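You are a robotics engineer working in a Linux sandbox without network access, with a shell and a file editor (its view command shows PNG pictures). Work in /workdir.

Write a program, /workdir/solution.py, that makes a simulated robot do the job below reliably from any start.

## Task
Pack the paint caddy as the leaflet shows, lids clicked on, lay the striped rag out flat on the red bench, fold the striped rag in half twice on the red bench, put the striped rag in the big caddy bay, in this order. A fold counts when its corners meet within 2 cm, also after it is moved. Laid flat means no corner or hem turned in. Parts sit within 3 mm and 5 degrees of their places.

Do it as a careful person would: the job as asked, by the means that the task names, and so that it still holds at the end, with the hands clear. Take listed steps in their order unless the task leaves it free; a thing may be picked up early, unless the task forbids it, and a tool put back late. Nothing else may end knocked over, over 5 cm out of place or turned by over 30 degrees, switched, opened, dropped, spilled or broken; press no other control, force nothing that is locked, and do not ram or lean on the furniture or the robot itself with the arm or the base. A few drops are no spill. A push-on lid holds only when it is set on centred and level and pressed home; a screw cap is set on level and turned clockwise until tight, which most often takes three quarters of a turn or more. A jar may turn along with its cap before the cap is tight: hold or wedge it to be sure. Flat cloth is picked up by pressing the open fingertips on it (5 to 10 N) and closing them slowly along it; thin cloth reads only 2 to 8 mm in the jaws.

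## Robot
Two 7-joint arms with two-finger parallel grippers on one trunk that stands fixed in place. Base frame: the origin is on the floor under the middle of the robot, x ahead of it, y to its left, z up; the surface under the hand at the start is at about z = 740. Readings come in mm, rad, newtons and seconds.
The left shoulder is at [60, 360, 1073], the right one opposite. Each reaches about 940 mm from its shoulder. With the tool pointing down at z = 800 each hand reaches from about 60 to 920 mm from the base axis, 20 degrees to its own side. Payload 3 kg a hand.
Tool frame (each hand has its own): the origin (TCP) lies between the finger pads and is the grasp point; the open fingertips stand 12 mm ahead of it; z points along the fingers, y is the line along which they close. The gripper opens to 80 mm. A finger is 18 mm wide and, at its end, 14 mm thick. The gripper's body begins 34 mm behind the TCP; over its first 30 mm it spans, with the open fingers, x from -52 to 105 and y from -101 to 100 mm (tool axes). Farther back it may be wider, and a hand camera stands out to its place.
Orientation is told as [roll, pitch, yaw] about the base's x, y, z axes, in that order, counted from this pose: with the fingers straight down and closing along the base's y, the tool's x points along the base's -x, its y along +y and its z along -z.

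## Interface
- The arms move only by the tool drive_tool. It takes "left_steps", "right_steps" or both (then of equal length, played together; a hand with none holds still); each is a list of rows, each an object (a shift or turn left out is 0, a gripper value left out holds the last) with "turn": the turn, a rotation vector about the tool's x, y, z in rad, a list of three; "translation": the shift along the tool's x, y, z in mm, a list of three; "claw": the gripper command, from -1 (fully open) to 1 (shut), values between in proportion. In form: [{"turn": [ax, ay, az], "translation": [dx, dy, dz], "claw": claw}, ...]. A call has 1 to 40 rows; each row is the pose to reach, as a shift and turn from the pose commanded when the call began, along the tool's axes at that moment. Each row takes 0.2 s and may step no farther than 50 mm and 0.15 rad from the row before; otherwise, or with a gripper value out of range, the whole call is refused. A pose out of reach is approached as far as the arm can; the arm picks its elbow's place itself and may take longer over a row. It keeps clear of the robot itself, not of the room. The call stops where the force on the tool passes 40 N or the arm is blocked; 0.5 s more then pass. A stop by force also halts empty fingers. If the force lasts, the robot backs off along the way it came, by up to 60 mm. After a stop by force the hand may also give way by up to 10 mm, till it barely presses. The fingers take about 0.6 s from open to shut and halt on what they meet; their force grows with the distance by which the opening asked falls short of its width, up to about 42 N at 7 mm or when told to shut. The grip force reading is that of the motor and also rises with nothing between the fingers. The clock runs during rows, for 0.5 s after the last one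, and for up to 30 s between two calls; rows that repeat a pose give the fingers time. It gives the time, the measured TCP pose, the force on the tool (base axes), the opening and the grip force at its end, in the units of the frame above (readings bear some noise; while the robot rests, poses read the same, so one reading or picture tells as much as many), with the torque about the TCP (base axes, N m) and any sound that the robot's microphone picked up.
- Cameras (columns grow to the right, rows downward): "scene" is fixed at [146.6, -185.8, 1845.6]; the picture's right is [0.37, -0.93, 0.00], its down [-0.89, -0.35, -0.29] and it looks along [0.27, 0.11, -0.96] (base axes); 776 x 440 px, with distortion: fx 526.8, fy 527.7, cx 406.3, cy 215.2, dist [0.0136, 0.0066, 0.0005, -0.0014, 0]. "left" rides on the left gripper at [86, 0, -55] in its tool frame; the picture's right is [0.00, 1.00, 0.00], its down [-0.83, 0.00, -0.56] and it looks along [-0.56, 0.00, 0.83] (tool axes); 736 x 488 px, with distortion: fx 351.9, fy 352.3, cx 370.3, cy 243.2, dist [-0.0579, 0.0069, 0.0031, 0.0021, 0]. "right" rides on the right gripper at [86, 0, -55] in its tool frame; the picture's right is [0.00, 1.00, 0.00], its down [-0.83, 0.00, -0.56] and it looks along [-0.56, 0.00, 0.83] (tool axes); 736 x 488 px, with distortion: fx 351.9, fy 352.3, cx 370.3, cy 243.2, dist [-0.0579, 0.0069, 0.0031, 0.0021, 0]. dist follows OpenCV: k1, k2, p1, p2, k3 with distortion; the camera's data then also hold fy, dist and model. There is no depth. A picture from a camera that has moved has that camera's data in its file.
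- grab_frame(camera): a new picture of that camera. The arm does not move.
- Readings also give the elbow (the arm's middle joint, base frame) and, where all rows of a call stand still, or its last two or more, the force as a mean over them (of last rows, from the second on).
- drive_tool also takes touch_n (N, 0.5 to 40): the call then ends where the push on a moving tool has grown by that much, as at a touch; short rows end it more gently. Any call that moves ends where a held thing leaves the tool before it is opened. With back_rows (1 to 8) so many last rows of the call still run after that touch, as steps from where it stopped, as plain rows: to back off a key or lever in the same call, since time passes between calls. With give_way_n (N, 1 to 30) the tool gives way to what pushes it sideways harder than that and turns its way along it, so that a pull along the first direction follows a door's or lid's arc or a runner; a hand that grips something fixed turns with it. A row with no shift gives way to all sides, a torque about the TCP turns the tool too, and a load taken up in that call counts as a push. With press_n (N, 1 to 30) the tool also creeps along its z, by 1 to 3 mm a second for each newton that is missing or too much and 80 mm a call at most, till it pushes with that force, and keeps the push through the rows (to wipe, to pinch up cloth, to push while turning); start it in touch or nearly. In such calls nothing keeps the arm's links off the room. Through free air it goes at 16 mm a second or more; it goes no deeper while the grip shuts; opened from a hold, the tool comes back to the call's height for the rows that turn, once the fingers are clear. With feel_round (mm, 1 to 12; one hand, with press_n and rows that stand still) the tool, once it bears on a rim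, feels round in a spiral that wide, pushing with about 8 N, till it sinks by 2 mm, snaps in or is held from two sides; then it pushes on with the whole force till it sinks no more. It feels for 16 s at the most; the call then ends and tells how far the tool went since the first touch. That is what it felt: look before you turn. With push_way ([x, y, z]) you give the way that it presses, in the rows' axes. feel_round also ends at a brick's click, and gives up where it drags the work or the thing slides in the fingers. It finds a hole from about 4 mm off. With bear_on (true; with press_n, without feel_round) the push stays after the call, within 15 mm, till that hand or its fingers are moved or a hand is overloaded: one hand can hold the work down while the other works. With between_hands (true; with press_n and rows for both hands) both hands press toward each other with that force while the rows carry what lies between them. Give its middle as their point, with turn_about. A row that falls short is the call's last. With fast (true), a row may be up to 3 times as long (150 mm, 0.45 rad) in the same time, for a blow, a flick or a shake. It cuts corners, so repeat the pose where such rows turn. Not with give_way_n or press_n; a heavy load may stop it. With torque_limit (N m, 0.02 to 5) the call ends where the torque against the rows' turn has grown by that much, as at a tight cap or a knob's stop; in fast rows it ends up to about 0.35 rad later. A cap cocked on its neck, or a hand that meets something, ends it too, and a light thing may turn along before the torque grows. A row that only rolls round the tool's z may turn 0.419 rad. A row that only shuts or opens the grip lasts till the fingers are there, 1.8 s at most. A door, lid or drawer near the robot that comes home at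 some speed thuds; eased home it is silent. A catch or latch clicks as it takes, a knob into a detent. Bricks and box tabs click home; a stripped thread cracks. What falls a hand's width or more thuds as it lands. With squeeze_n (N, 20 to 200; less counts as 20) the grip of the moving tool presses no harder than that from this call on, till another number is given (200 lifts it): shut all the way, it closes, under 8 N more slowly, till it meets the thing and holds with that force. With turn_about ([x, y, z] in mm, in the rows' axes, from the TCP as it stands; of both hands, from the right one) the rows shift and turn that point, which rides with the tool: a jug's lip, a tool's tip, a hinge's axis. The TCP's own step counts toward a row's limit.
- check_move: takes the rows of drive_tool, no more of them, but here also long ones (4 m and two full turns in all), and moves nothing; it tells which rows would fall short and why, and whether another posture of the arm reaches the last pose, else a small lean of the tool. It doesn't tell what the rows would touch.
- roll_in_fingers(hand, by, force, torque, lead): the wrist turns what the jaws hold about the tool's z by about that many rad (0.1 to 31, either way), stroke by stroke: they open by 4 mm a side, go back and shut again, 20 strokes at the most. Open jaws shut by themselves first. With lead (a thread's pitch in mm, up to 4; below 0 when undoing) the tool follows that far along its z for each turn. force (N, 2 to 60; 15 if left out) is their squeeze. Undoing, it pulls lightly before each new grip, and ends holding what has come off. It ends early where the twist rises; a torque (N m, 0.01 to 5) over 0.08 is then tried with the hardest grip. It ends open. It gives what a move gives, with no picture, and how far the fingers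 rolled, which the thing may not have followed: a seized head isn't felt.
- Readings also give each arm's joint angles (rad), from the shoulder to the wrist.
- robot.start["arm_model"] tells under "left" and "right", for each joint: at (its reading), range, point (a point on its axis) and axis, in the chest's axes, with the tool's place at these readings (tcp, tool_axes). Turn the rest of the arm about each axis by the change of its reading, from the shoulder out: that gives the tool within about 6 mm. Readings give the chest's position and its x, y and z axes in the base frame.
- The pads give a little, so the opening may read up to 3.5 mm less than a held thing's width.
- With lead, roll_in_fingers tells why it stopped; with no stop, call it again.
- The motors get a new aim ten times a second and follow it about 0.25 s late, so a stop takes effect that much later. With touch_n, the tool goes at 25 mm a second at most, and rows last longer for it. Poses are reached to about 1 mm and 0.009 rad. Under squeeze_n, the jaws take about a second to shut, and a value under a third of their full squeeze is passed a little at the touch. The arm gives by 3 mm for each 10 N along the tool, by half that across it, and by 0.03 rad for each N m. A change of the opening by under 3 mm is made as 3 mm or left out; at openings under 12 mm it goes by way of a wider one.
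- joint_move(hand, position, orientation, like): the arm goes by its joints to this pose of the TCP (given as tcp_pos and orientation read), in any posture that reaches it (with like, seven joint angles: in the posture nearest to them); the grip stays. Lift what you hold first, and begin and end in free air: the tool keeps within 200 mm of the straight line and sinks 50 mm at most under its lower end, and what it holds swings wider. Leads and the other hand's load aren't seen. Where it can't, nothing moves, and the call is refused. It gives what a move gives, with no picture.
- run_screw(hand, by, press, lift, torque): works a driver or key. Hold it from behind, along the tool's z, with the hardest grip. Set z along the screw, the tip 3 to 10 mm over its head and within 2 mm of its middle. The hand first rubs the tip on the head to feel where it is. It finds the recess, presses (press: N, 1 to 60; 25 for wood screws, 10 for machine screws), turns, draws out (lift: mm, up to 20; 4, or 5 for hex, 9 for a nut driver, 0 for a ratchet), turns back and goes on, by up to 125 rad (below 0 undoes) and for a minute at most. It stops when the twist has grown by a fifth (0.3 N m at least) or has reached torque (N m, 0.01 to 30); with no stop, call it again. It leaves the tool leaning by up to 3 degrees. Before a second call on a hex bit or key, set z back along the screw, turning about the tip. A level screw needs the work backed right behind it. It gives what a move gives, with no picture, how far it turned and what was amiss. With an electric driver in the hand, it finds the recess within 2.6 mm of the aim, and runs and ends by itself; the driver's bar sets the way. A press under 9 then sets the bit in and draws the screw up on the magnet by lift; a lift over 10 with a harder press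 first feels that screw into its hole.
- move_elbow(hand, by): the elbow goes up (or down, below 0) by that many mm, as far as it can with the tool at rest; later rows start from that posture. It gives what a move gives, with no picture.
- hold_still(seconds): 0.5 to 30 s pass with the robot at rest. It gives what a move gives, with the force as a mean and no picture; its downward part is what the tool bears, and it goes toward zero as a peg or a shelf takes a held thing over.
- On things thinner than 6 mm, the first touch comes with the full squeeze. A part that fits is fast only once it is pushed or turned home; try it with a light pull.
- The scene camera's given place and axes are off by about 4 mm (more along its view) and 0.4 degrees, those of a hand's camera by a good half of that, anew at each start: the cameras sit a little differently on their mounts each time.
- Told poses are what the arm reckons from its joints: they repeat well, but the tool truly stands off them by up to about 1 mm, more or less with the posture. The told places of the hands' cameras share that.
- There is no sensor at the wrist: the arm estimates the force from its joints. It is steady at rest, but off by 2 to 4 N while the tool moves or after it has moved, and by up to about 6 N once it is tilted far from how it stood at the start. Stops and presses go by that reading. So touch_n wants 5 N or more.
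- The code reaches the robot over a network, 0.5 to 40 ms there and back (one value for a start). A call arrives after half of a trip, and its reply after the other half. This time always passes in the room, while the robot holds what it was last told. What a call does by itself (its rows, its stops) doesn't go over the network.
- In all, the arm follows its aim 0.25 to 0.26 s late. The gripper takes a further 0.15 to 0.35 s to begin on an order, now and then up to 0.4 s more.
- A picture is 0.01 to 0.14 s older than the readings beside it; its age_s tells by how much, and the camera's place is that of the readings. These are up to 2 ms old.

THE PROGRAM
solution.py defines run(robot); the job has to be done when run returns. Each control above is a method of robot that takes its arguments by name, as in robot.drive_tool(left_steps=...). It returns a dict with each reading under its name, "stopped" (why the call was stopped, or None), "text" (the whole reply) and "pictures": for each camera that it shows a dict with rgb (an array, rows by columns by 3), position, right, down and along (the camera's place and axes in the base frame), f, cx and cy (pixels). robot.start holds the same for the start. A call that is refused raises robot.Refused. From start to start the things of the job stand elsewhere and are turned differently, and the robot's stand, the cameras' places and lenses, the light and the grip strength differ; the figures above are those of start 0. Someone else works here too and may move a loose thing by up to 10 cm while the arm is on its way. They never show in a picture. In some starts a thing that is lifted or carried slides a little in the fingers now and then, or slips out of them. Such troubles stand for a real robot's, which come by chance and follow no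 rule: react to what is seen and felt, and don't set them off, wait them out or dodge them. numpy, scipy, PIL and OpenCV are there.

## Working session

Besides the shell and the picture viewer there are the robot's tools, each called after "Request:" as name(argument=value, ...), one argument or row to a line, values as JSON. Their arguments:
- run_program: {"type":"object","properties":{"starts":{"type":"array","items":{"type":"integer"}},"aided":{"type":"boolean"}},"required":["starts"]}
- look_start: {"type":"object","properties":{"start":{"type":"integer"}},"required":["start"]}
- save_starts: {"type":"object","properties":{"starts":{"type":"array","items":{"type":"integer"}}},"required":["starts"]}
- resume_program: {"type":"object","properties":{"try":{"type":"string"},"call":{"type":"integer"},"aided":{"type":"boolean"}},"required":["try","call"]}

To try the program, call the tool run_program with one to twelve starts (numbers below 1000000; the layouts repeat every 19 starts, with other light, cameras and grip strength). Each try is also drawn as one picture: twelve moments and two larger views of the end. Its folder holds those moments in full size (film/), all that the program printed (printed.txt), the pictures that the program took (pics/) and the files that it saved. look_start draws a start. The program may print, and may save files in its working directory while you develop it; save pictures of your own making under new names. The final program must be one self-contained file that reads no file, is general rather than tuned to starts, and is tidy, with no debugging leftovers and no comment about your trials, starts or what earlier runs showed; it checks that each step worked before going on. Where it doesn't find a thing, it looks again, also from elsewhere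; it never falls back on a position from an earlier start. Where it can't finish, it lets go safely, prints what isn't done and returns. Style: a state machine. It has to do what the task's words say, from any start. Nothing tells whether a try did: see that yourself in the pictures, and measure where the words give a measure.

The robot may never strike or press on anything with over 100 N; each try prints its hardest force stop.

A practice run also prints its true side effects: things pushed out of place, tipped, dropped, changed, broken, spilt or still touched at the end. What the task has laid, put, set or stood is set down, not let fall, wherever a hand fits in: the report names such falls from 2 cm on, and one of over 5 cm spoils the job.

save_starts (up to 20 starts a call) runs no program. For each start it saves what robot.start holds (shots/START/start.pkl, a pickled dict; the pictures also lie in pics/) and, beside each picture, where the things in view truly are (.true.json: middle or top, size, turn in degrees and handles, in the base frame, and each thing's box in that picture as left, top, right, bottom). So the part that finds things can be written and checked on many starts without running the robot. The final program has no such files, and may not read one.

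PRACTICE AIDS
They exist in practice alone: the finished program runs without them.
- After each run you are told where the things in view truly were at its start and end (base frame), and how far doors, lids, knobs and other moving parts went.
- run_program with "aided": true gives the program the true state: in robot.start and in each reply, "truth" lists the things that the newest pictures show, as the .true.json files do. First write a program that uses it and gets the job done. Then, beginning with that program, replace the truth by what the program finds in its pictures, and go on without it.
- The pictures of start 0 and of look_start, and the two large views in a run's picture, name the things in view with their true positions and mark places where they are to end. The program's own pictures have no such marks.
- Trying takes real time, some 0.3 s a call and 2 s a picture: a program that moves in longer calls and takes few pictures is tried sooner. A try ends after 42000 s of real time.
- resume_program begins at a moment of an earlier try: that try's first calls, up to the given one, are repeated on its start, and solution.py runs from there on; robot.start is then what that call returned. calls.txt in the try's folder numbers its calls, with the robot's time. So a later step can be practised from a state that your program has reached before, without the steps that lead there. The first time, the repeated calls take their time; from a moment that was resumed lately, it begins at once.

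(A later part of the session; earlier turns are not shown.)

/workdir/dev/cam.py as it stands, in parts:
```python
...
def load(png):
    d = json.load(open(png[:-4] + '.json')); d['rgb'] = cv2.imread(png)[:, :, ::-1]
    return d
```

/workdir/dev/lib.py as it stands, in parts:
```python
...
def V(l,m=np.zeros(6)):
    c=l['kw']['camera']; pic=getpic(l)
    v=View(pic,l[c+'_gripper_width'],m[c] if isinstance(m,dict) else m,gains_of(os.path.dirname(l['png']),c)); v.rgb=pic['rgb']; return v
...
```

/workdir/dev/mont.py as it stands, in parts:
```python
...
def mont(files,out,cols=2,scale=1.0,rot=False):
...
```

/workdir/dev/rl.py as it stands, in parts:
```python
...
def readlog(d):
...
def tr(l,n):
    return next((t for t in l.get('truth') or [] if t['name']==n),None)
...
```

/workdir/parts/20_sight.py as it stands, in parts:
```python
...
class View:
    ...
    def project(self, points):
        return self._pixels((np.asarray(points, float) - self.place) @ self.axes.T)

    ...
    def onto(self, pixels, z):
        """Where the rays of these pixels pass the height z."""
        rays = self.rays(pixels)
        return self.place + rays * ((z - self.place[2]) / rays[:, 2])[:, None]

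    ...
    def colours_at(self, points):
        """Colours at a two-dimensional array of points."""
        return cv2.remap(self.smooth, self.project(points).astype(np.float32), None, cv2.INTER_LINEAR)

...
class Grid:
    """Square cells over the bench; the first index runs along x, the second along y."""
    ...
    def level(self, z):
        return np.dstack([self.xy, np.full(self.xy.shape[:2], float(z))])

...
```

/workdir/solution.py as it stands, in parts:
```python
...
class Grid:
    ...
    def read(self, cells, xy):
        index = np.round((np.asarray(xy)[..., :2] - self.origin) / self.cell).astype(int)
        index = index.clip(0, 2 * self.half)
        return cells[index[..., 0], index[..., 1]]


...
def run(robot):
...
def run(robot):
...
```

```bash
cd /workdir && ls runs | tr '\n' ' '; for r in 006 007 008 009; do echo "=== $r"; awk '/^def run\(robot\)|^def rag_experiment/{c++} {l[NR]=$0} END{}' runs/${r}_start9/solution.py; python3 - <<EOF
s=open('/workdir/runs/${r}_start9/solution.py').read()
i=s.rfind('def run(robot):\n    site = dev_site')
if i<0: i=s.rfind('def rag_experiment')
j=s.rfind('_run = run')
print(s[i:j])
EOF
done; cat dev/lib.py dev/rl.py dev/last.sh dev/mont.py dev/lg.sh
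```

```text
002_start0 003_start0 003_start19 004_start19 004_start21 004_start28 004_start31 004_start34 004_start35 005_start1 005_start12 005_start2 005_start3 005_start4 005_start5 005_start6 005_start9 006_start9 007_start9 008_start9 009_start9 010_start9 011_start9 012_start9 013_start9 014_start9 015_start9 016_start9 017_start9 018_start9 019_start9 020_start9 021_start9 022_start9 === 006
def run(robot):
    site = dev_site(robot); arms = site.arms
    c = corners(site, 'start')
    mid = np.array(robot.truth['striped rag']['centre'])
    inward = unit((mid - c[0])[:2])
    pinch(site, {'left': (c[0][:2] + 18 * inward, jaw_axes('left', c[0], bearing(inward)))})
    corners(site, 'pinched', 'left')
    to(site, left=[(530, 60, 1000), ((500, -60, 1250), attitude(0))])
    corners(site, 'hung', 'right')
    to(site, left=[(500, 20, 1200), (500, 400, 830), (500, 470, 800)], speed=200)
    c = corners(site, 'laid')
    k = c[:, 1].argmin()
    top_view(site, 'right', (480, -50), 'laid')
    pinch(site, {'right': (c[k][:2] + (0, 18), jaw_axes('right', c[k], math.pi / 2))})
    corners(site, 'pinched', 'right')
    to(site, left=[(620, 420, 1030)], right=[(620, 0, 1030)])
    for gap in (430, 440, 450):
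        to(site, right=[(620, 420 - gap, 1030)])
    corners(site, 'stretched')
    to(site, left=[(620, 420, 1000), (570, 420, 960), (420, 420, 800), (380, 420, 765)], right=[(620, -20, 1000), (570, -20, 960), (420, -20, 800), (380, -20, 765)], speed=150)
    arms.jaws(HANDS, [40])
    to(site, left=[(380, 420, 900)], right=[(380, -20, 900)])
    to(site, right=[(450, -250, 1050)])
    top_view(site, 'left', (500, 200), 'crown')


=== 007
def run(robot):
    site = dev_site(robot); arms = site.arms
    c = corners(site, 'start')
    inward = unit([-1, -0.7])
    pinch(site, {'left': (c[2][:2] + 18 * inward, jaw_axes('left', c[2], bearing(inward)))})
    corners(site, 'pinched', 'left')
    to(site, left=[(650, 60, 1000), ((520, -90, 1255), attitude(0))])
    corners(site, 'hung', 'right')
    to(site, left=[(520, -30, 1230), (520, 370, 830), (520, 460, 800)], speed=200)
    c = corners(site, 'laid')
    k = c[:, 1].argmin()
    top_view(site, 'right', (480, 20), 'laid')
    pinch(site, {'right': (c[k][:2] + (0, 18), jaw_axes('right', c[k], math.pi / 2))})
    corners(site, 'pinched', 'right')
    gap = norm(arms.place('left') - arms.place('right')) - 10
    pair(site, 180, gap, [(740, 1020)])
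    gap = taut(site)
    corners(site, 'stretched', 'left')
    pair(site, 180, gap, [(720, 990), (520, 800), (440, 765)])
    corners(site, 'crown', 'left')
    arms.jaws(HANDS, [40])
    pair(site, 180, gap, [(440, 900)])
    to(site, right=[(450, -250, 1050)])
    top_view(site, 'left', (560, 180), 'crown')


=== 008
def run(robot):
    site = dev_site(robot); arms = site.arms
    c = corners(site, 'start', 'left')
    arms.jaws(['left'], [40])
    along = unit((c[3] - c[0])[:2]); across = np.array([-along[1], along[0]])
    ax = attitude(bearing(across) - math.pi / 2)
    pinch(site, {'left': (c[3][:2] - 12 * along + 16 * across, ax)})
    corners(site, 'pinched', 'left')
    turn = turned(UP * (math.pi / 2 - bearing(along)))
    axes = {h: turn @ arms.aim[h][1] for h in HANDS}
    pair(site, 110, 365, [(420, 1050)], axes=axes)
    gap = taut(site)
    corners(site, 'stretched', 'right')
    pair(site, 110, gap, [(440, 1020), (660, 800), (740, 762)])
    corners(site, 'laid', 'left')
    arms.jaws(HANDS, [40])
    pair(site, 110, gap, [(740, 900)])
    to(site, right=[(520, -120, 950), (450, -250, 1050)])
    c = top_view(site, 'left', (600, 110), 'flat')
    near = sorted(c[np.argsort(c[:, 0])[:2]], key=lambda p: -p[1]); far = sorted(c[np.argsort(c[:, 0])[2:]], key=lambda p: -p[1])
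    pinch(site, {h: (near[k][:2] + (16, -12 * SIDE[h]), attitude(SIDE[h] * math.pi / 2)) for k, h in enumerate(HANDS)})
    corners(site, 'pinched', 'left')
    gap = norm(arms.place('left') - arms.place('right')) - 2
    pair(site, 110, gap, [(560, 950), (700, 1050)])
    corners(site, 'hung', 'left')
    pair(site, 110, gap, [(720, 1050), (700, 1020), (480, 800), (420, 762)])
    arms.jaws(HANDS, [40])
    pair(site, 110, gap, [(420, 900)])
    to(site, right=[((450, -250, 1050), attitude(0))])
    c = top_view(site, 'left', (560, 110), 'flat')


=== 009
def run(robot):
    site = dev_site(robot); arms = site.arms
    c = top_view(site, 'left', (640, 110), 'flat')
    near = sorted(c[np.argsort(c[:, 0])[:2]], key=lambda p: -p[1]); far = sorted(c[np.argsort(c[:, 0])[2:]], key=lambda p: -p[1])
    pinch(site, {h: (far[k][:2] + (-16, -14 * SIDE[h]), attitude(-SIDE[h] * math.pi / 2 if h == 'left' else -math.pi / 2)) for k, h in enumerate(HANDS)})
    corners(site, 'pinched', 'right')
    to(site, speed=120, **{h: arc(arms.aim[h][0], at(near[k][:2] + (16, -14 * SIDE[h]), 762), 105) for k, h in enumerate(HANDS)})
    corners(site, 'over', 'right')
    arms.jaws(HANDS, [50])
    corners(site, 'open', 'right')
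    to(site, **{h: [arms.aim[h][0] + UP * 120] for h in HANDS})
    to(site, right=[(450, -200, 1000)])
    c = top_view(site, 'left', (570, 110), 'folded', 330)
    end = np.array([c[:, 0].min() + 70, c[:, 1].max() - 20])
    pinch(site, {'left': (end, attitude(0))}, opening=46)
    corners(site, 'pinched', 'left')
    to(site, speed=120, left=arc(arms.aim['left'][0], (end[0] - 4, c[:, 1].min() + 20, 768), 160)[:5])
    corners(site, 'half', 'left')
    to(site, speed=120, left=arc(at(end, 754), (end[0] - 4, c[:, 1].min() + 20, 768), 160)[5:])
    corners(site, 'over', 'left')
    arms.jaws(['left'], [60])
    to(site, left=[arms.aim['left'][0] + UP * 100])
    c = top_view(site, 'left', (560, 10), 'twice', 260)


import sys,time,collections,functools; sys.path.insert(0,'/workdir/dev')
from rl import *; from mont import mont
for _f in sorted(glob.glob('/workdir/parts/*.py')): exec(compile(open(_f).read(),_f,'exec'))
np.set_printoptions(precision=2,suppress=True,linewidth=200)
PAL=np.array([(0,0,0),(90,90,150),(0,0,255),(120,170,200),(255,255,255),(0,128,255),(0,255,255),(255,80,0),(0,200,0),(90,90,90)],np.uint8)
@functools.cache
def gains_of(d,c):
    f=sorted(p for p in glob.glob(f'{d}/*_{c}.png') if not os.path.basename(p).startswith('000'))[0]
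    return white_balance(cv2.imread(f)[:,:,::-1])
def V(l,m=np.zeros(6)):
    c=l['kw']['camera']; pic=getpic(l)
    v=View(pic,l[c+'_gripper_width'],m[c] if isinstance(m,dict) else m,gains_of(os.path.dirname(l['png']),c)); v.rgb=pic['rgb']; return v
def both(v): return [v.rgb[::-1,::-1,::-1],PAL[v.classes][::-1,::-1]]
class Fake: pass
def fake_site(l):
    r=Fake(); r.start=l; return Workplace(r)
import pickle,glob,os,sys,json,cv2,numpy as np
def readlog(d):
    L=[]
    with open(d+'/log.pkl','rb') as f:
        while True:
            try: L.append(pickle.load(f))
            except EOFError: break
    prev={}; known={}
    for l in L[::-1]: known.update({t['name']:t for t in l.get('truth') or []})
    for l in L:
        l['fresh']=[t['name'] for t in l.get('truth') or []]
        known.update({t['name']:t for t in l.get('truth') or []}); l['truth']=list(known.values())
    for l in L:
        if 'left_tcp_pos' in l: prev={k:v for k,v in l.items() if k.startswith(('left_','right_','time'))}
        else: l.update(prev)
    pics=sorted([p for p in glob.glob(d+'/pics/*.png') if not os.path.basename(p).startswith('000')],key=lambda p:int(os.path.basename(p).split('_')[0]))
    G=[l for l in L if l['call']=='grab_frame']
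    for l,p in zip(G,pics[len(pics)-len(G):] if len(pics)>=len(G) else pics): l['png']=p
    return L
def getpic(l):
    c=l['kw']['camera']; d=dict(l['cams'][c]); d['rgb']=np.ascontiguousarray(cv2.imread(l['png'])[:,:,::-1]); return d
def tagged(d):
    tags=[l[4:].strip() for l in open(d+'/printed.txt') if l.startswith('PIC')]
    return list(zip(tags,[l for l in readlog(d) if l['call']=='grab_frame']))
def tr(l,n):
    return next((t for t in l.get('truth') or [] if t['name']==n),None)
def states(d):
    """pictures with the state they were taken in"""
    import re
    st={}; cur=''
    for line in open(d+'/printed.txt'):
        if line.startswith('=='): cur=line[3:].strip()
        m=re.match(r'\s+#(\d+) ',line)
        if m: st[int(m.group(1))]=cur
    return [(st.get(l['n'],''),l) for l in readlog(d) if l['call']=='grab_frame']
#!/bin/bash
# last run: compact log + montage of last N hand pictures
cd /workdir; R=$(ls -d runs/* | tail -1); echo $R
dev/lg.sh $R 400 | sed -E "s/ o\[[^]]*\]//g; s/\['stops so far[^']*',?//; s/the force on the tool //; s/; the commanded.*//" | grep -E "${2:-.}" | cut -c1-190
python3 dev/mont.py view/a.png ${3:-3} ${4:-0.7} r $(ls $R/pics/*.png | grep -v scene | sort -t/ -k4 -n | tail -$1)
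import sys,cv2,numpy as np,os
def mont(files,out,cols=2,scale=1.0,rot=False):
    ims=[]
    for f in files:
        im=cv2.imread(f) if isinstance(f,str) else f
        if rot: im=im[::-1,::-1].copy()
        im=cv2.resize(im,None,fx=scale,fy=scale,interpolation=cv2.INTER_AREA if scale<1 else cv2.INTER_CUBIC)
        if isinstance(f,str): cv2.putText(im,'/'.join(f.split('/')[1:2]+f.split('/')[-1:])[:-4],(4,14),0,0.45,(0,255,255),1)
        ims.append(im)
    h=max(i.shape[0] for i in ims);w=max(i.shape[1] for i in ims)
    ims=[cv2.copyMakeBorder(i,0,h-i.shape[0],0,w-i.shape[1],0) for i in ims]
    while len(ims)%cols: ims.append(ims[0]*0)
    cv2.imwrite(out,np.vstack([np.hstack(ims[k:k+cols]) for k in range(0,len(ims),cols)]))
if __name__=='__main__':
    a=sys.argv[1:]
    mont(a[4:],a[0],int(a[1]),float(a[2]),a[3]=='r')
#!/bin/bash
# compact log
grep -v -E "^PIC|pic (left|right|scene)" $1/printed.txt | sed -E "s/'size': \[[^]]*\], //; s/'foot_top_z'/z/; s/\{'name': //; s/'centre': //; s/\.0([],])/\1/g; s/, /,/g; s/ r=[0-9.]+//" | cut -c1-${2:-230}
```

```bash
cd /workdir && ls runs/007_start9/pics runs/008_start9/pics runs/006_start9/pics | grep png | tr '\n' ' '; python3 dev/mont.py view/a.png 3 0.7 r $(ls runs/007_start9/pics/*.png | grep -v scene | sort -t/ -k4 -n | tail -8) $(ls runs/008_start9/pics/*.png | grep -v scene | sort -t/ -k4 -n | tail -8 | head -4)
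```

```text
278_right.png 280_scene.png 281_scene.png 286_left.png 288_right.png 291_scene.png 293_right.png 298_right.png 279_right.png 281_scene.png 282_scene.png 287_left.png 289_right.png 292_scene.png 294_right.png 299_right.png 303_left.png 305_left.png 310_left.png 306_left.png 308_scene.png 309_left.png 315_left.png 318_right.png 321_left.png 
```

View /workdir/view/a.png

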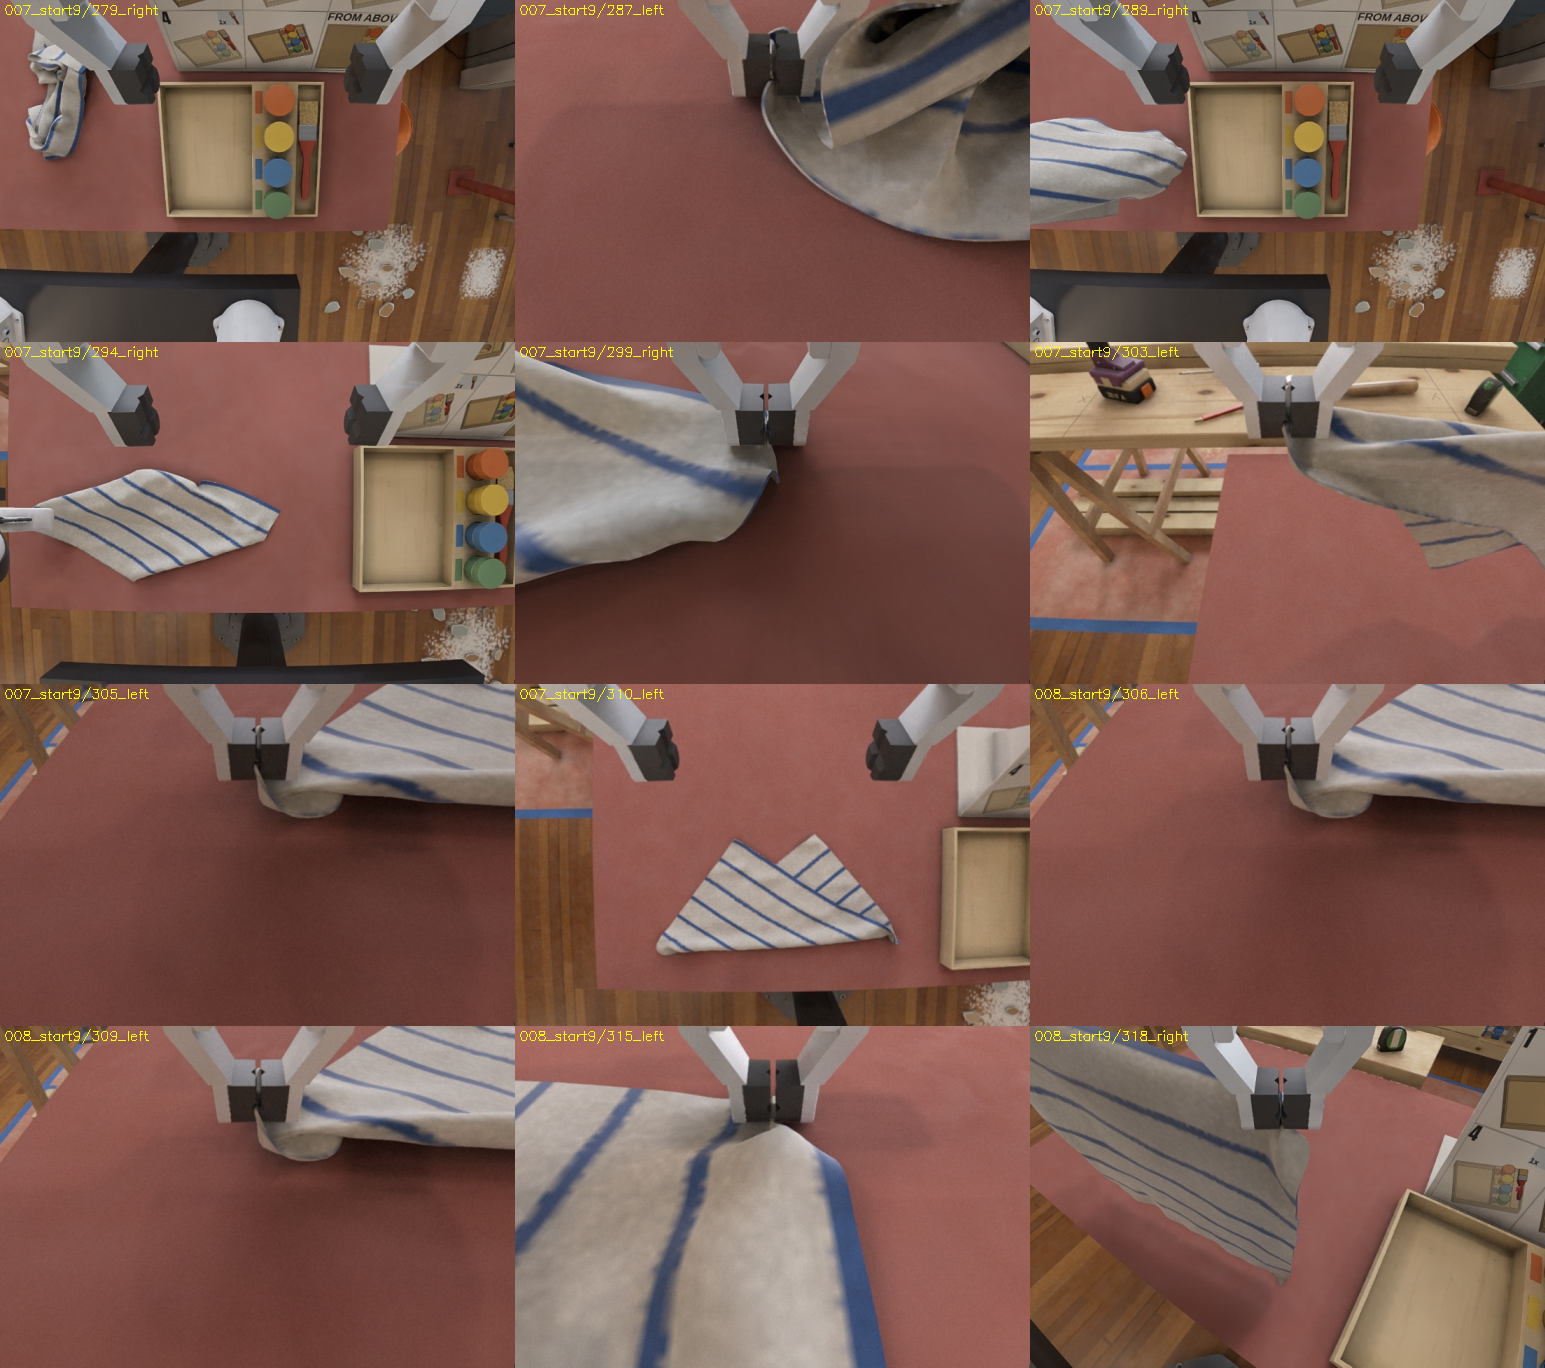

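```bash
cd /workdir && cat > dev/t_heap.py <<'EOF'
from lib import *
ims=[]
for d in sorted(glob.glob('/workdir/runs/005_*')):
    L=[l for l in readlog(d) if l['call']=='grab_frame']
    ls=[l for l in L if l['kw']['camera']=='left' and l['left_tcp_pos'][2]>1150 and l['left_tcp_pos'][1]<200]
    l=ls[-1]; v=V(l); t=tr(l,'striped rag'); c=np.array(t['own_corners'])
    g=Grid(t['centre'],190,1.0)
    im=(np.clip(v.colours_at(g.level(745)),0,1)*255).astype(np.uint8)[...,::-1].copy()
    for p in c:
        q=v.onto(v.project(p),745)[0]; i,j=(q[:2]-g.origin).astype(int)
        cv2.circle(im,(int(j),int(i)),4,(0,255,0) if p[2]<750 else (0,255,255),1)
    print(d,t['centre'],c.astype(int).tolist(),{k:v for k,v in t.items() if k in('size','top_z','lies_open')})
    ims.append(im[::-1,::-1])
mont(ims,'/workdir/view/a.png',4,1.0)
EOF
cd dev && python3 t_heap.py; ls ../shots | head -30; python3 - <<'EOF'
import json,glob
for s in range(19):
    for f in glob.glob(f'/workdir/shots/{s}/pics/*scene*.true.json')[:1]:
        j=json.load(open(f)); j=j if isinstance(j,list) else j.get('things',j)
        for t in j:
            if t['name']=='striped rag': print(s,t['centre'],t['own_corners'],t['top_z'])
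EOF
```

```text
/workdir/runs/005_start1 [640.0, 79.0, 759.0] [[523, 75, 741], [598, 146, 741], [760, 135, 741], [674, -33, 741]] {'top_z': 799.0, 'lies_open': 0.25}
/workdir/runs/005_start12 [616.0, -42.0, 755.0] [[494, -19, 741], [579, 28, 741], [743, 23, 741], [742, -171, 741]] {'top_z': 796.0, 'lies_open': 0.29}
/workdir/runs/005_start2 [627.0, 158.0, 759.0] [[521, 162, 741], [625, 206, 741], [793, 192, 741], [614, 206, 794]] {'top_z': 813.0, 'lies_open': 0.23}
/workdir/runs/005_start3 [654.0, 35.0, 754.0] [[534, 38, 741], [630, 97, 741], [784, 94, 741], [808, -44, 745]] {'top_z': 796.0, 'lies_open': 0.28}
/workdir/runs/005_start4 [681.0, 46.0, 756.0] [[561, 56, 741], [643, 109, 742], [836, 87, 741], [728, -31, 777]] {'top_z': 794.0, 'lies_open': 0.23}
/workdir/runs/005_start5 [681.0, 96.0, 756.0] [[561, 106, 741], [642, 159, 742], [836, 137, 741], [728, 19, 777]] {'top_z': 794.0, 'lies_open': 0.23}
/workdir/runs/005_start6 [631.0, 196.0, 756.0] [[511, 206, 741], [593, 259, 742], [786, 237, 741], [678, 119, 777]] {'top_z': 794.0, 'lies_open': 0.23}
/workdir/runs/005_start9 [631.0, 46.0, 756.0] [[511, 56, 741], [593, 109, 742], [786, 87, 741], [678, -31, 777]] {'top_z': 794.0, 'lies_open': 0.23}
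0
1
10
11
12
13
14
15
16
17
18
2
3
4
5
6
7
8
9
0 [531.0, 46.0, 756.0] [[411.0, 56.0, 741.0], [493.0, 109.0, 742.0], [686.0, 87.0, 741.0], [578.0, -31.0, 777.0]] 794.0
1 [640.0, 79.0, 759.0] [[523.0, 75.0, 741.0], [598.0, 146.0, 741.0], [760.0, 135.0, 741.0], [674.0, -33.0, 741.0]] 799.0
2 [627.0, 158.0, 759.0] [[521.0, 162.0, 741.0], [625.0, 206.0, 741.0], [793.0, 192.0, 741.0], [614.0, 206.0, 794.0]] 813.0
3 [654.0, 35.0, 754.0] [[534.0, 38.0, 741.0], [630.0, 97.0, 741.0], [784.0, 94.0, 741.0], [808.0, -44.0, 745.0]] 796.0
4 [681.0, 46.0, 756.0] [[561.0, 56.0, 741.0], [643.0, 109.0, 742.0], [836.0, 87.0, 741.0], [728.0, -31.0, 777.0]] 794.0
5 [681.0, 96.0, 756.0] [[561.0, 106.0, 741.0], [642.0, 159.0, 742.0], [836.0, 137.0, 741.0], [728.0, 19.0, 777.0]] 794.0
6 [631.0, 196.0, 756.0] [[511.0, 206.0, 741.0], [593.0, 259.0, 742.0], [786.0, 237.0, 741.0], [678.0, 119.0, 777.0]] 794.0
7 [688.0, 162.0, 758.0] [[598.0, 166.0, 741.0], [647.0, 205.0, 741.0], [833.0, 207.0, 741.0], [650.0, 70.0, 741.0]] 797.0
8 [731.0, 196.0, 756.0] [[611.0, 206.0, 741.0], [692.0, 259.0, 742.0], [886.0, 237.0, 741.0], [778.0, 119.0, 777.0]] 794.0
9 [631.0, 46.0, 756.0] [[511.0, 56.0, 741.0], [593.0, 109.0, 742.0], [786.0, 87.0, 741.0], [678.0, -31.0, 777.0]] 794.0
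10 [581.0, 96.0, 756.0] [[461.0, 106.0, 741.0], [542.0, 159.0, 742.0], [736.0, 137.0, 741.0], [628.0, 19.0, 777.0]] 794.0
11 [581.0, 46.0, 756.0] [[461.0, 56.0, 741.0], [542.0, 109.0, 742.0], [736.0, 87.0, 741.0], [628.0, -31.0, 777.0]] 794.0
12 [616.0, -42.0, 755.0] [[494.0, -19.0, 741.0], [579.0, 28.0, 741.0], [743.0, 23.0, 741.0], [742.0, -171.0, 741.0]] 796.0
13 [669.0, 177.0, 761.0] [[555.0, 180.0, 741.0], [632.0, 237.0, 741.0], [817.0, 233.0, 741.0], [674.0, 68.0, 755.0]] 811.0
14 [631.0, 46.0, 756.0] [[511.0, 56.0, 741.0], [592.0, 109.0, 742.0], [786.0, 87.0, 741.0], [678.0, -31.0, 777.0]] 794.0
15 [731.0, 196.0, 756.0] [[611.0, 206.0, 741.0], [693.0, 259.0, 742.0], [886.0, 237.0, 741.0], [778.0, 119.0, 777.0]] 794.0
16 [699.0, 20.0, 758.0] [[577.0, 33.0, 741.0], [664.0, 85.0, 741.0], [828.0, 89.0, 741.0], [697.0, 5.0, 786.0]] 796.0
17 [679.0, 84.0, 759.0] [[565.0, 83.0, 741.0], [657.0, 145.0, 743.0], [843.0, 122.0, 741.0], [709.0, -20.0, 741.0]] 800.0
18 [632.0, 85.0, 763.0] [[515.0, 104.0, 741.0], [597.0, 143.0, 741.0], [760.0, 134.0, 741.0], [642.0, 3.0, 741.0]] 820.0
```

View /workdir/view/a.png

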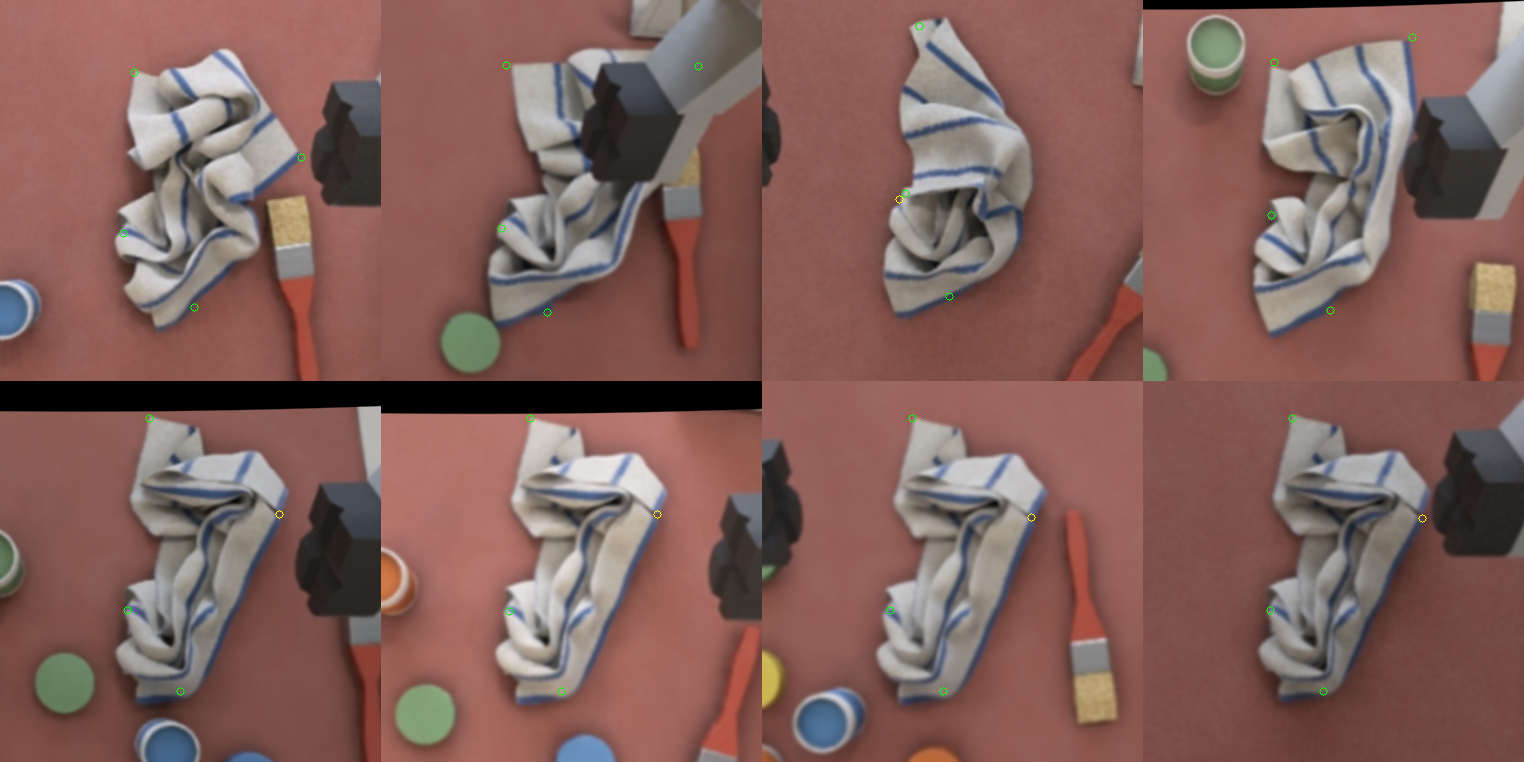

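```bash
cd /workdir && ls parts && python3 dev/mont.py view/a.png 3 0.7 r $(ls runs/006_start9/pics/*.png | grep -v scene | sort -t/ -k4 -n | tail -4) $(ls runs/021_start9/pics/*.png | grep -v scene | sort -t/ -k4 -n | tail -16 | head -11)
```

```text
10_motion.py
20_sight.py
30_cell.py
40_pack.py
90_main.py
```

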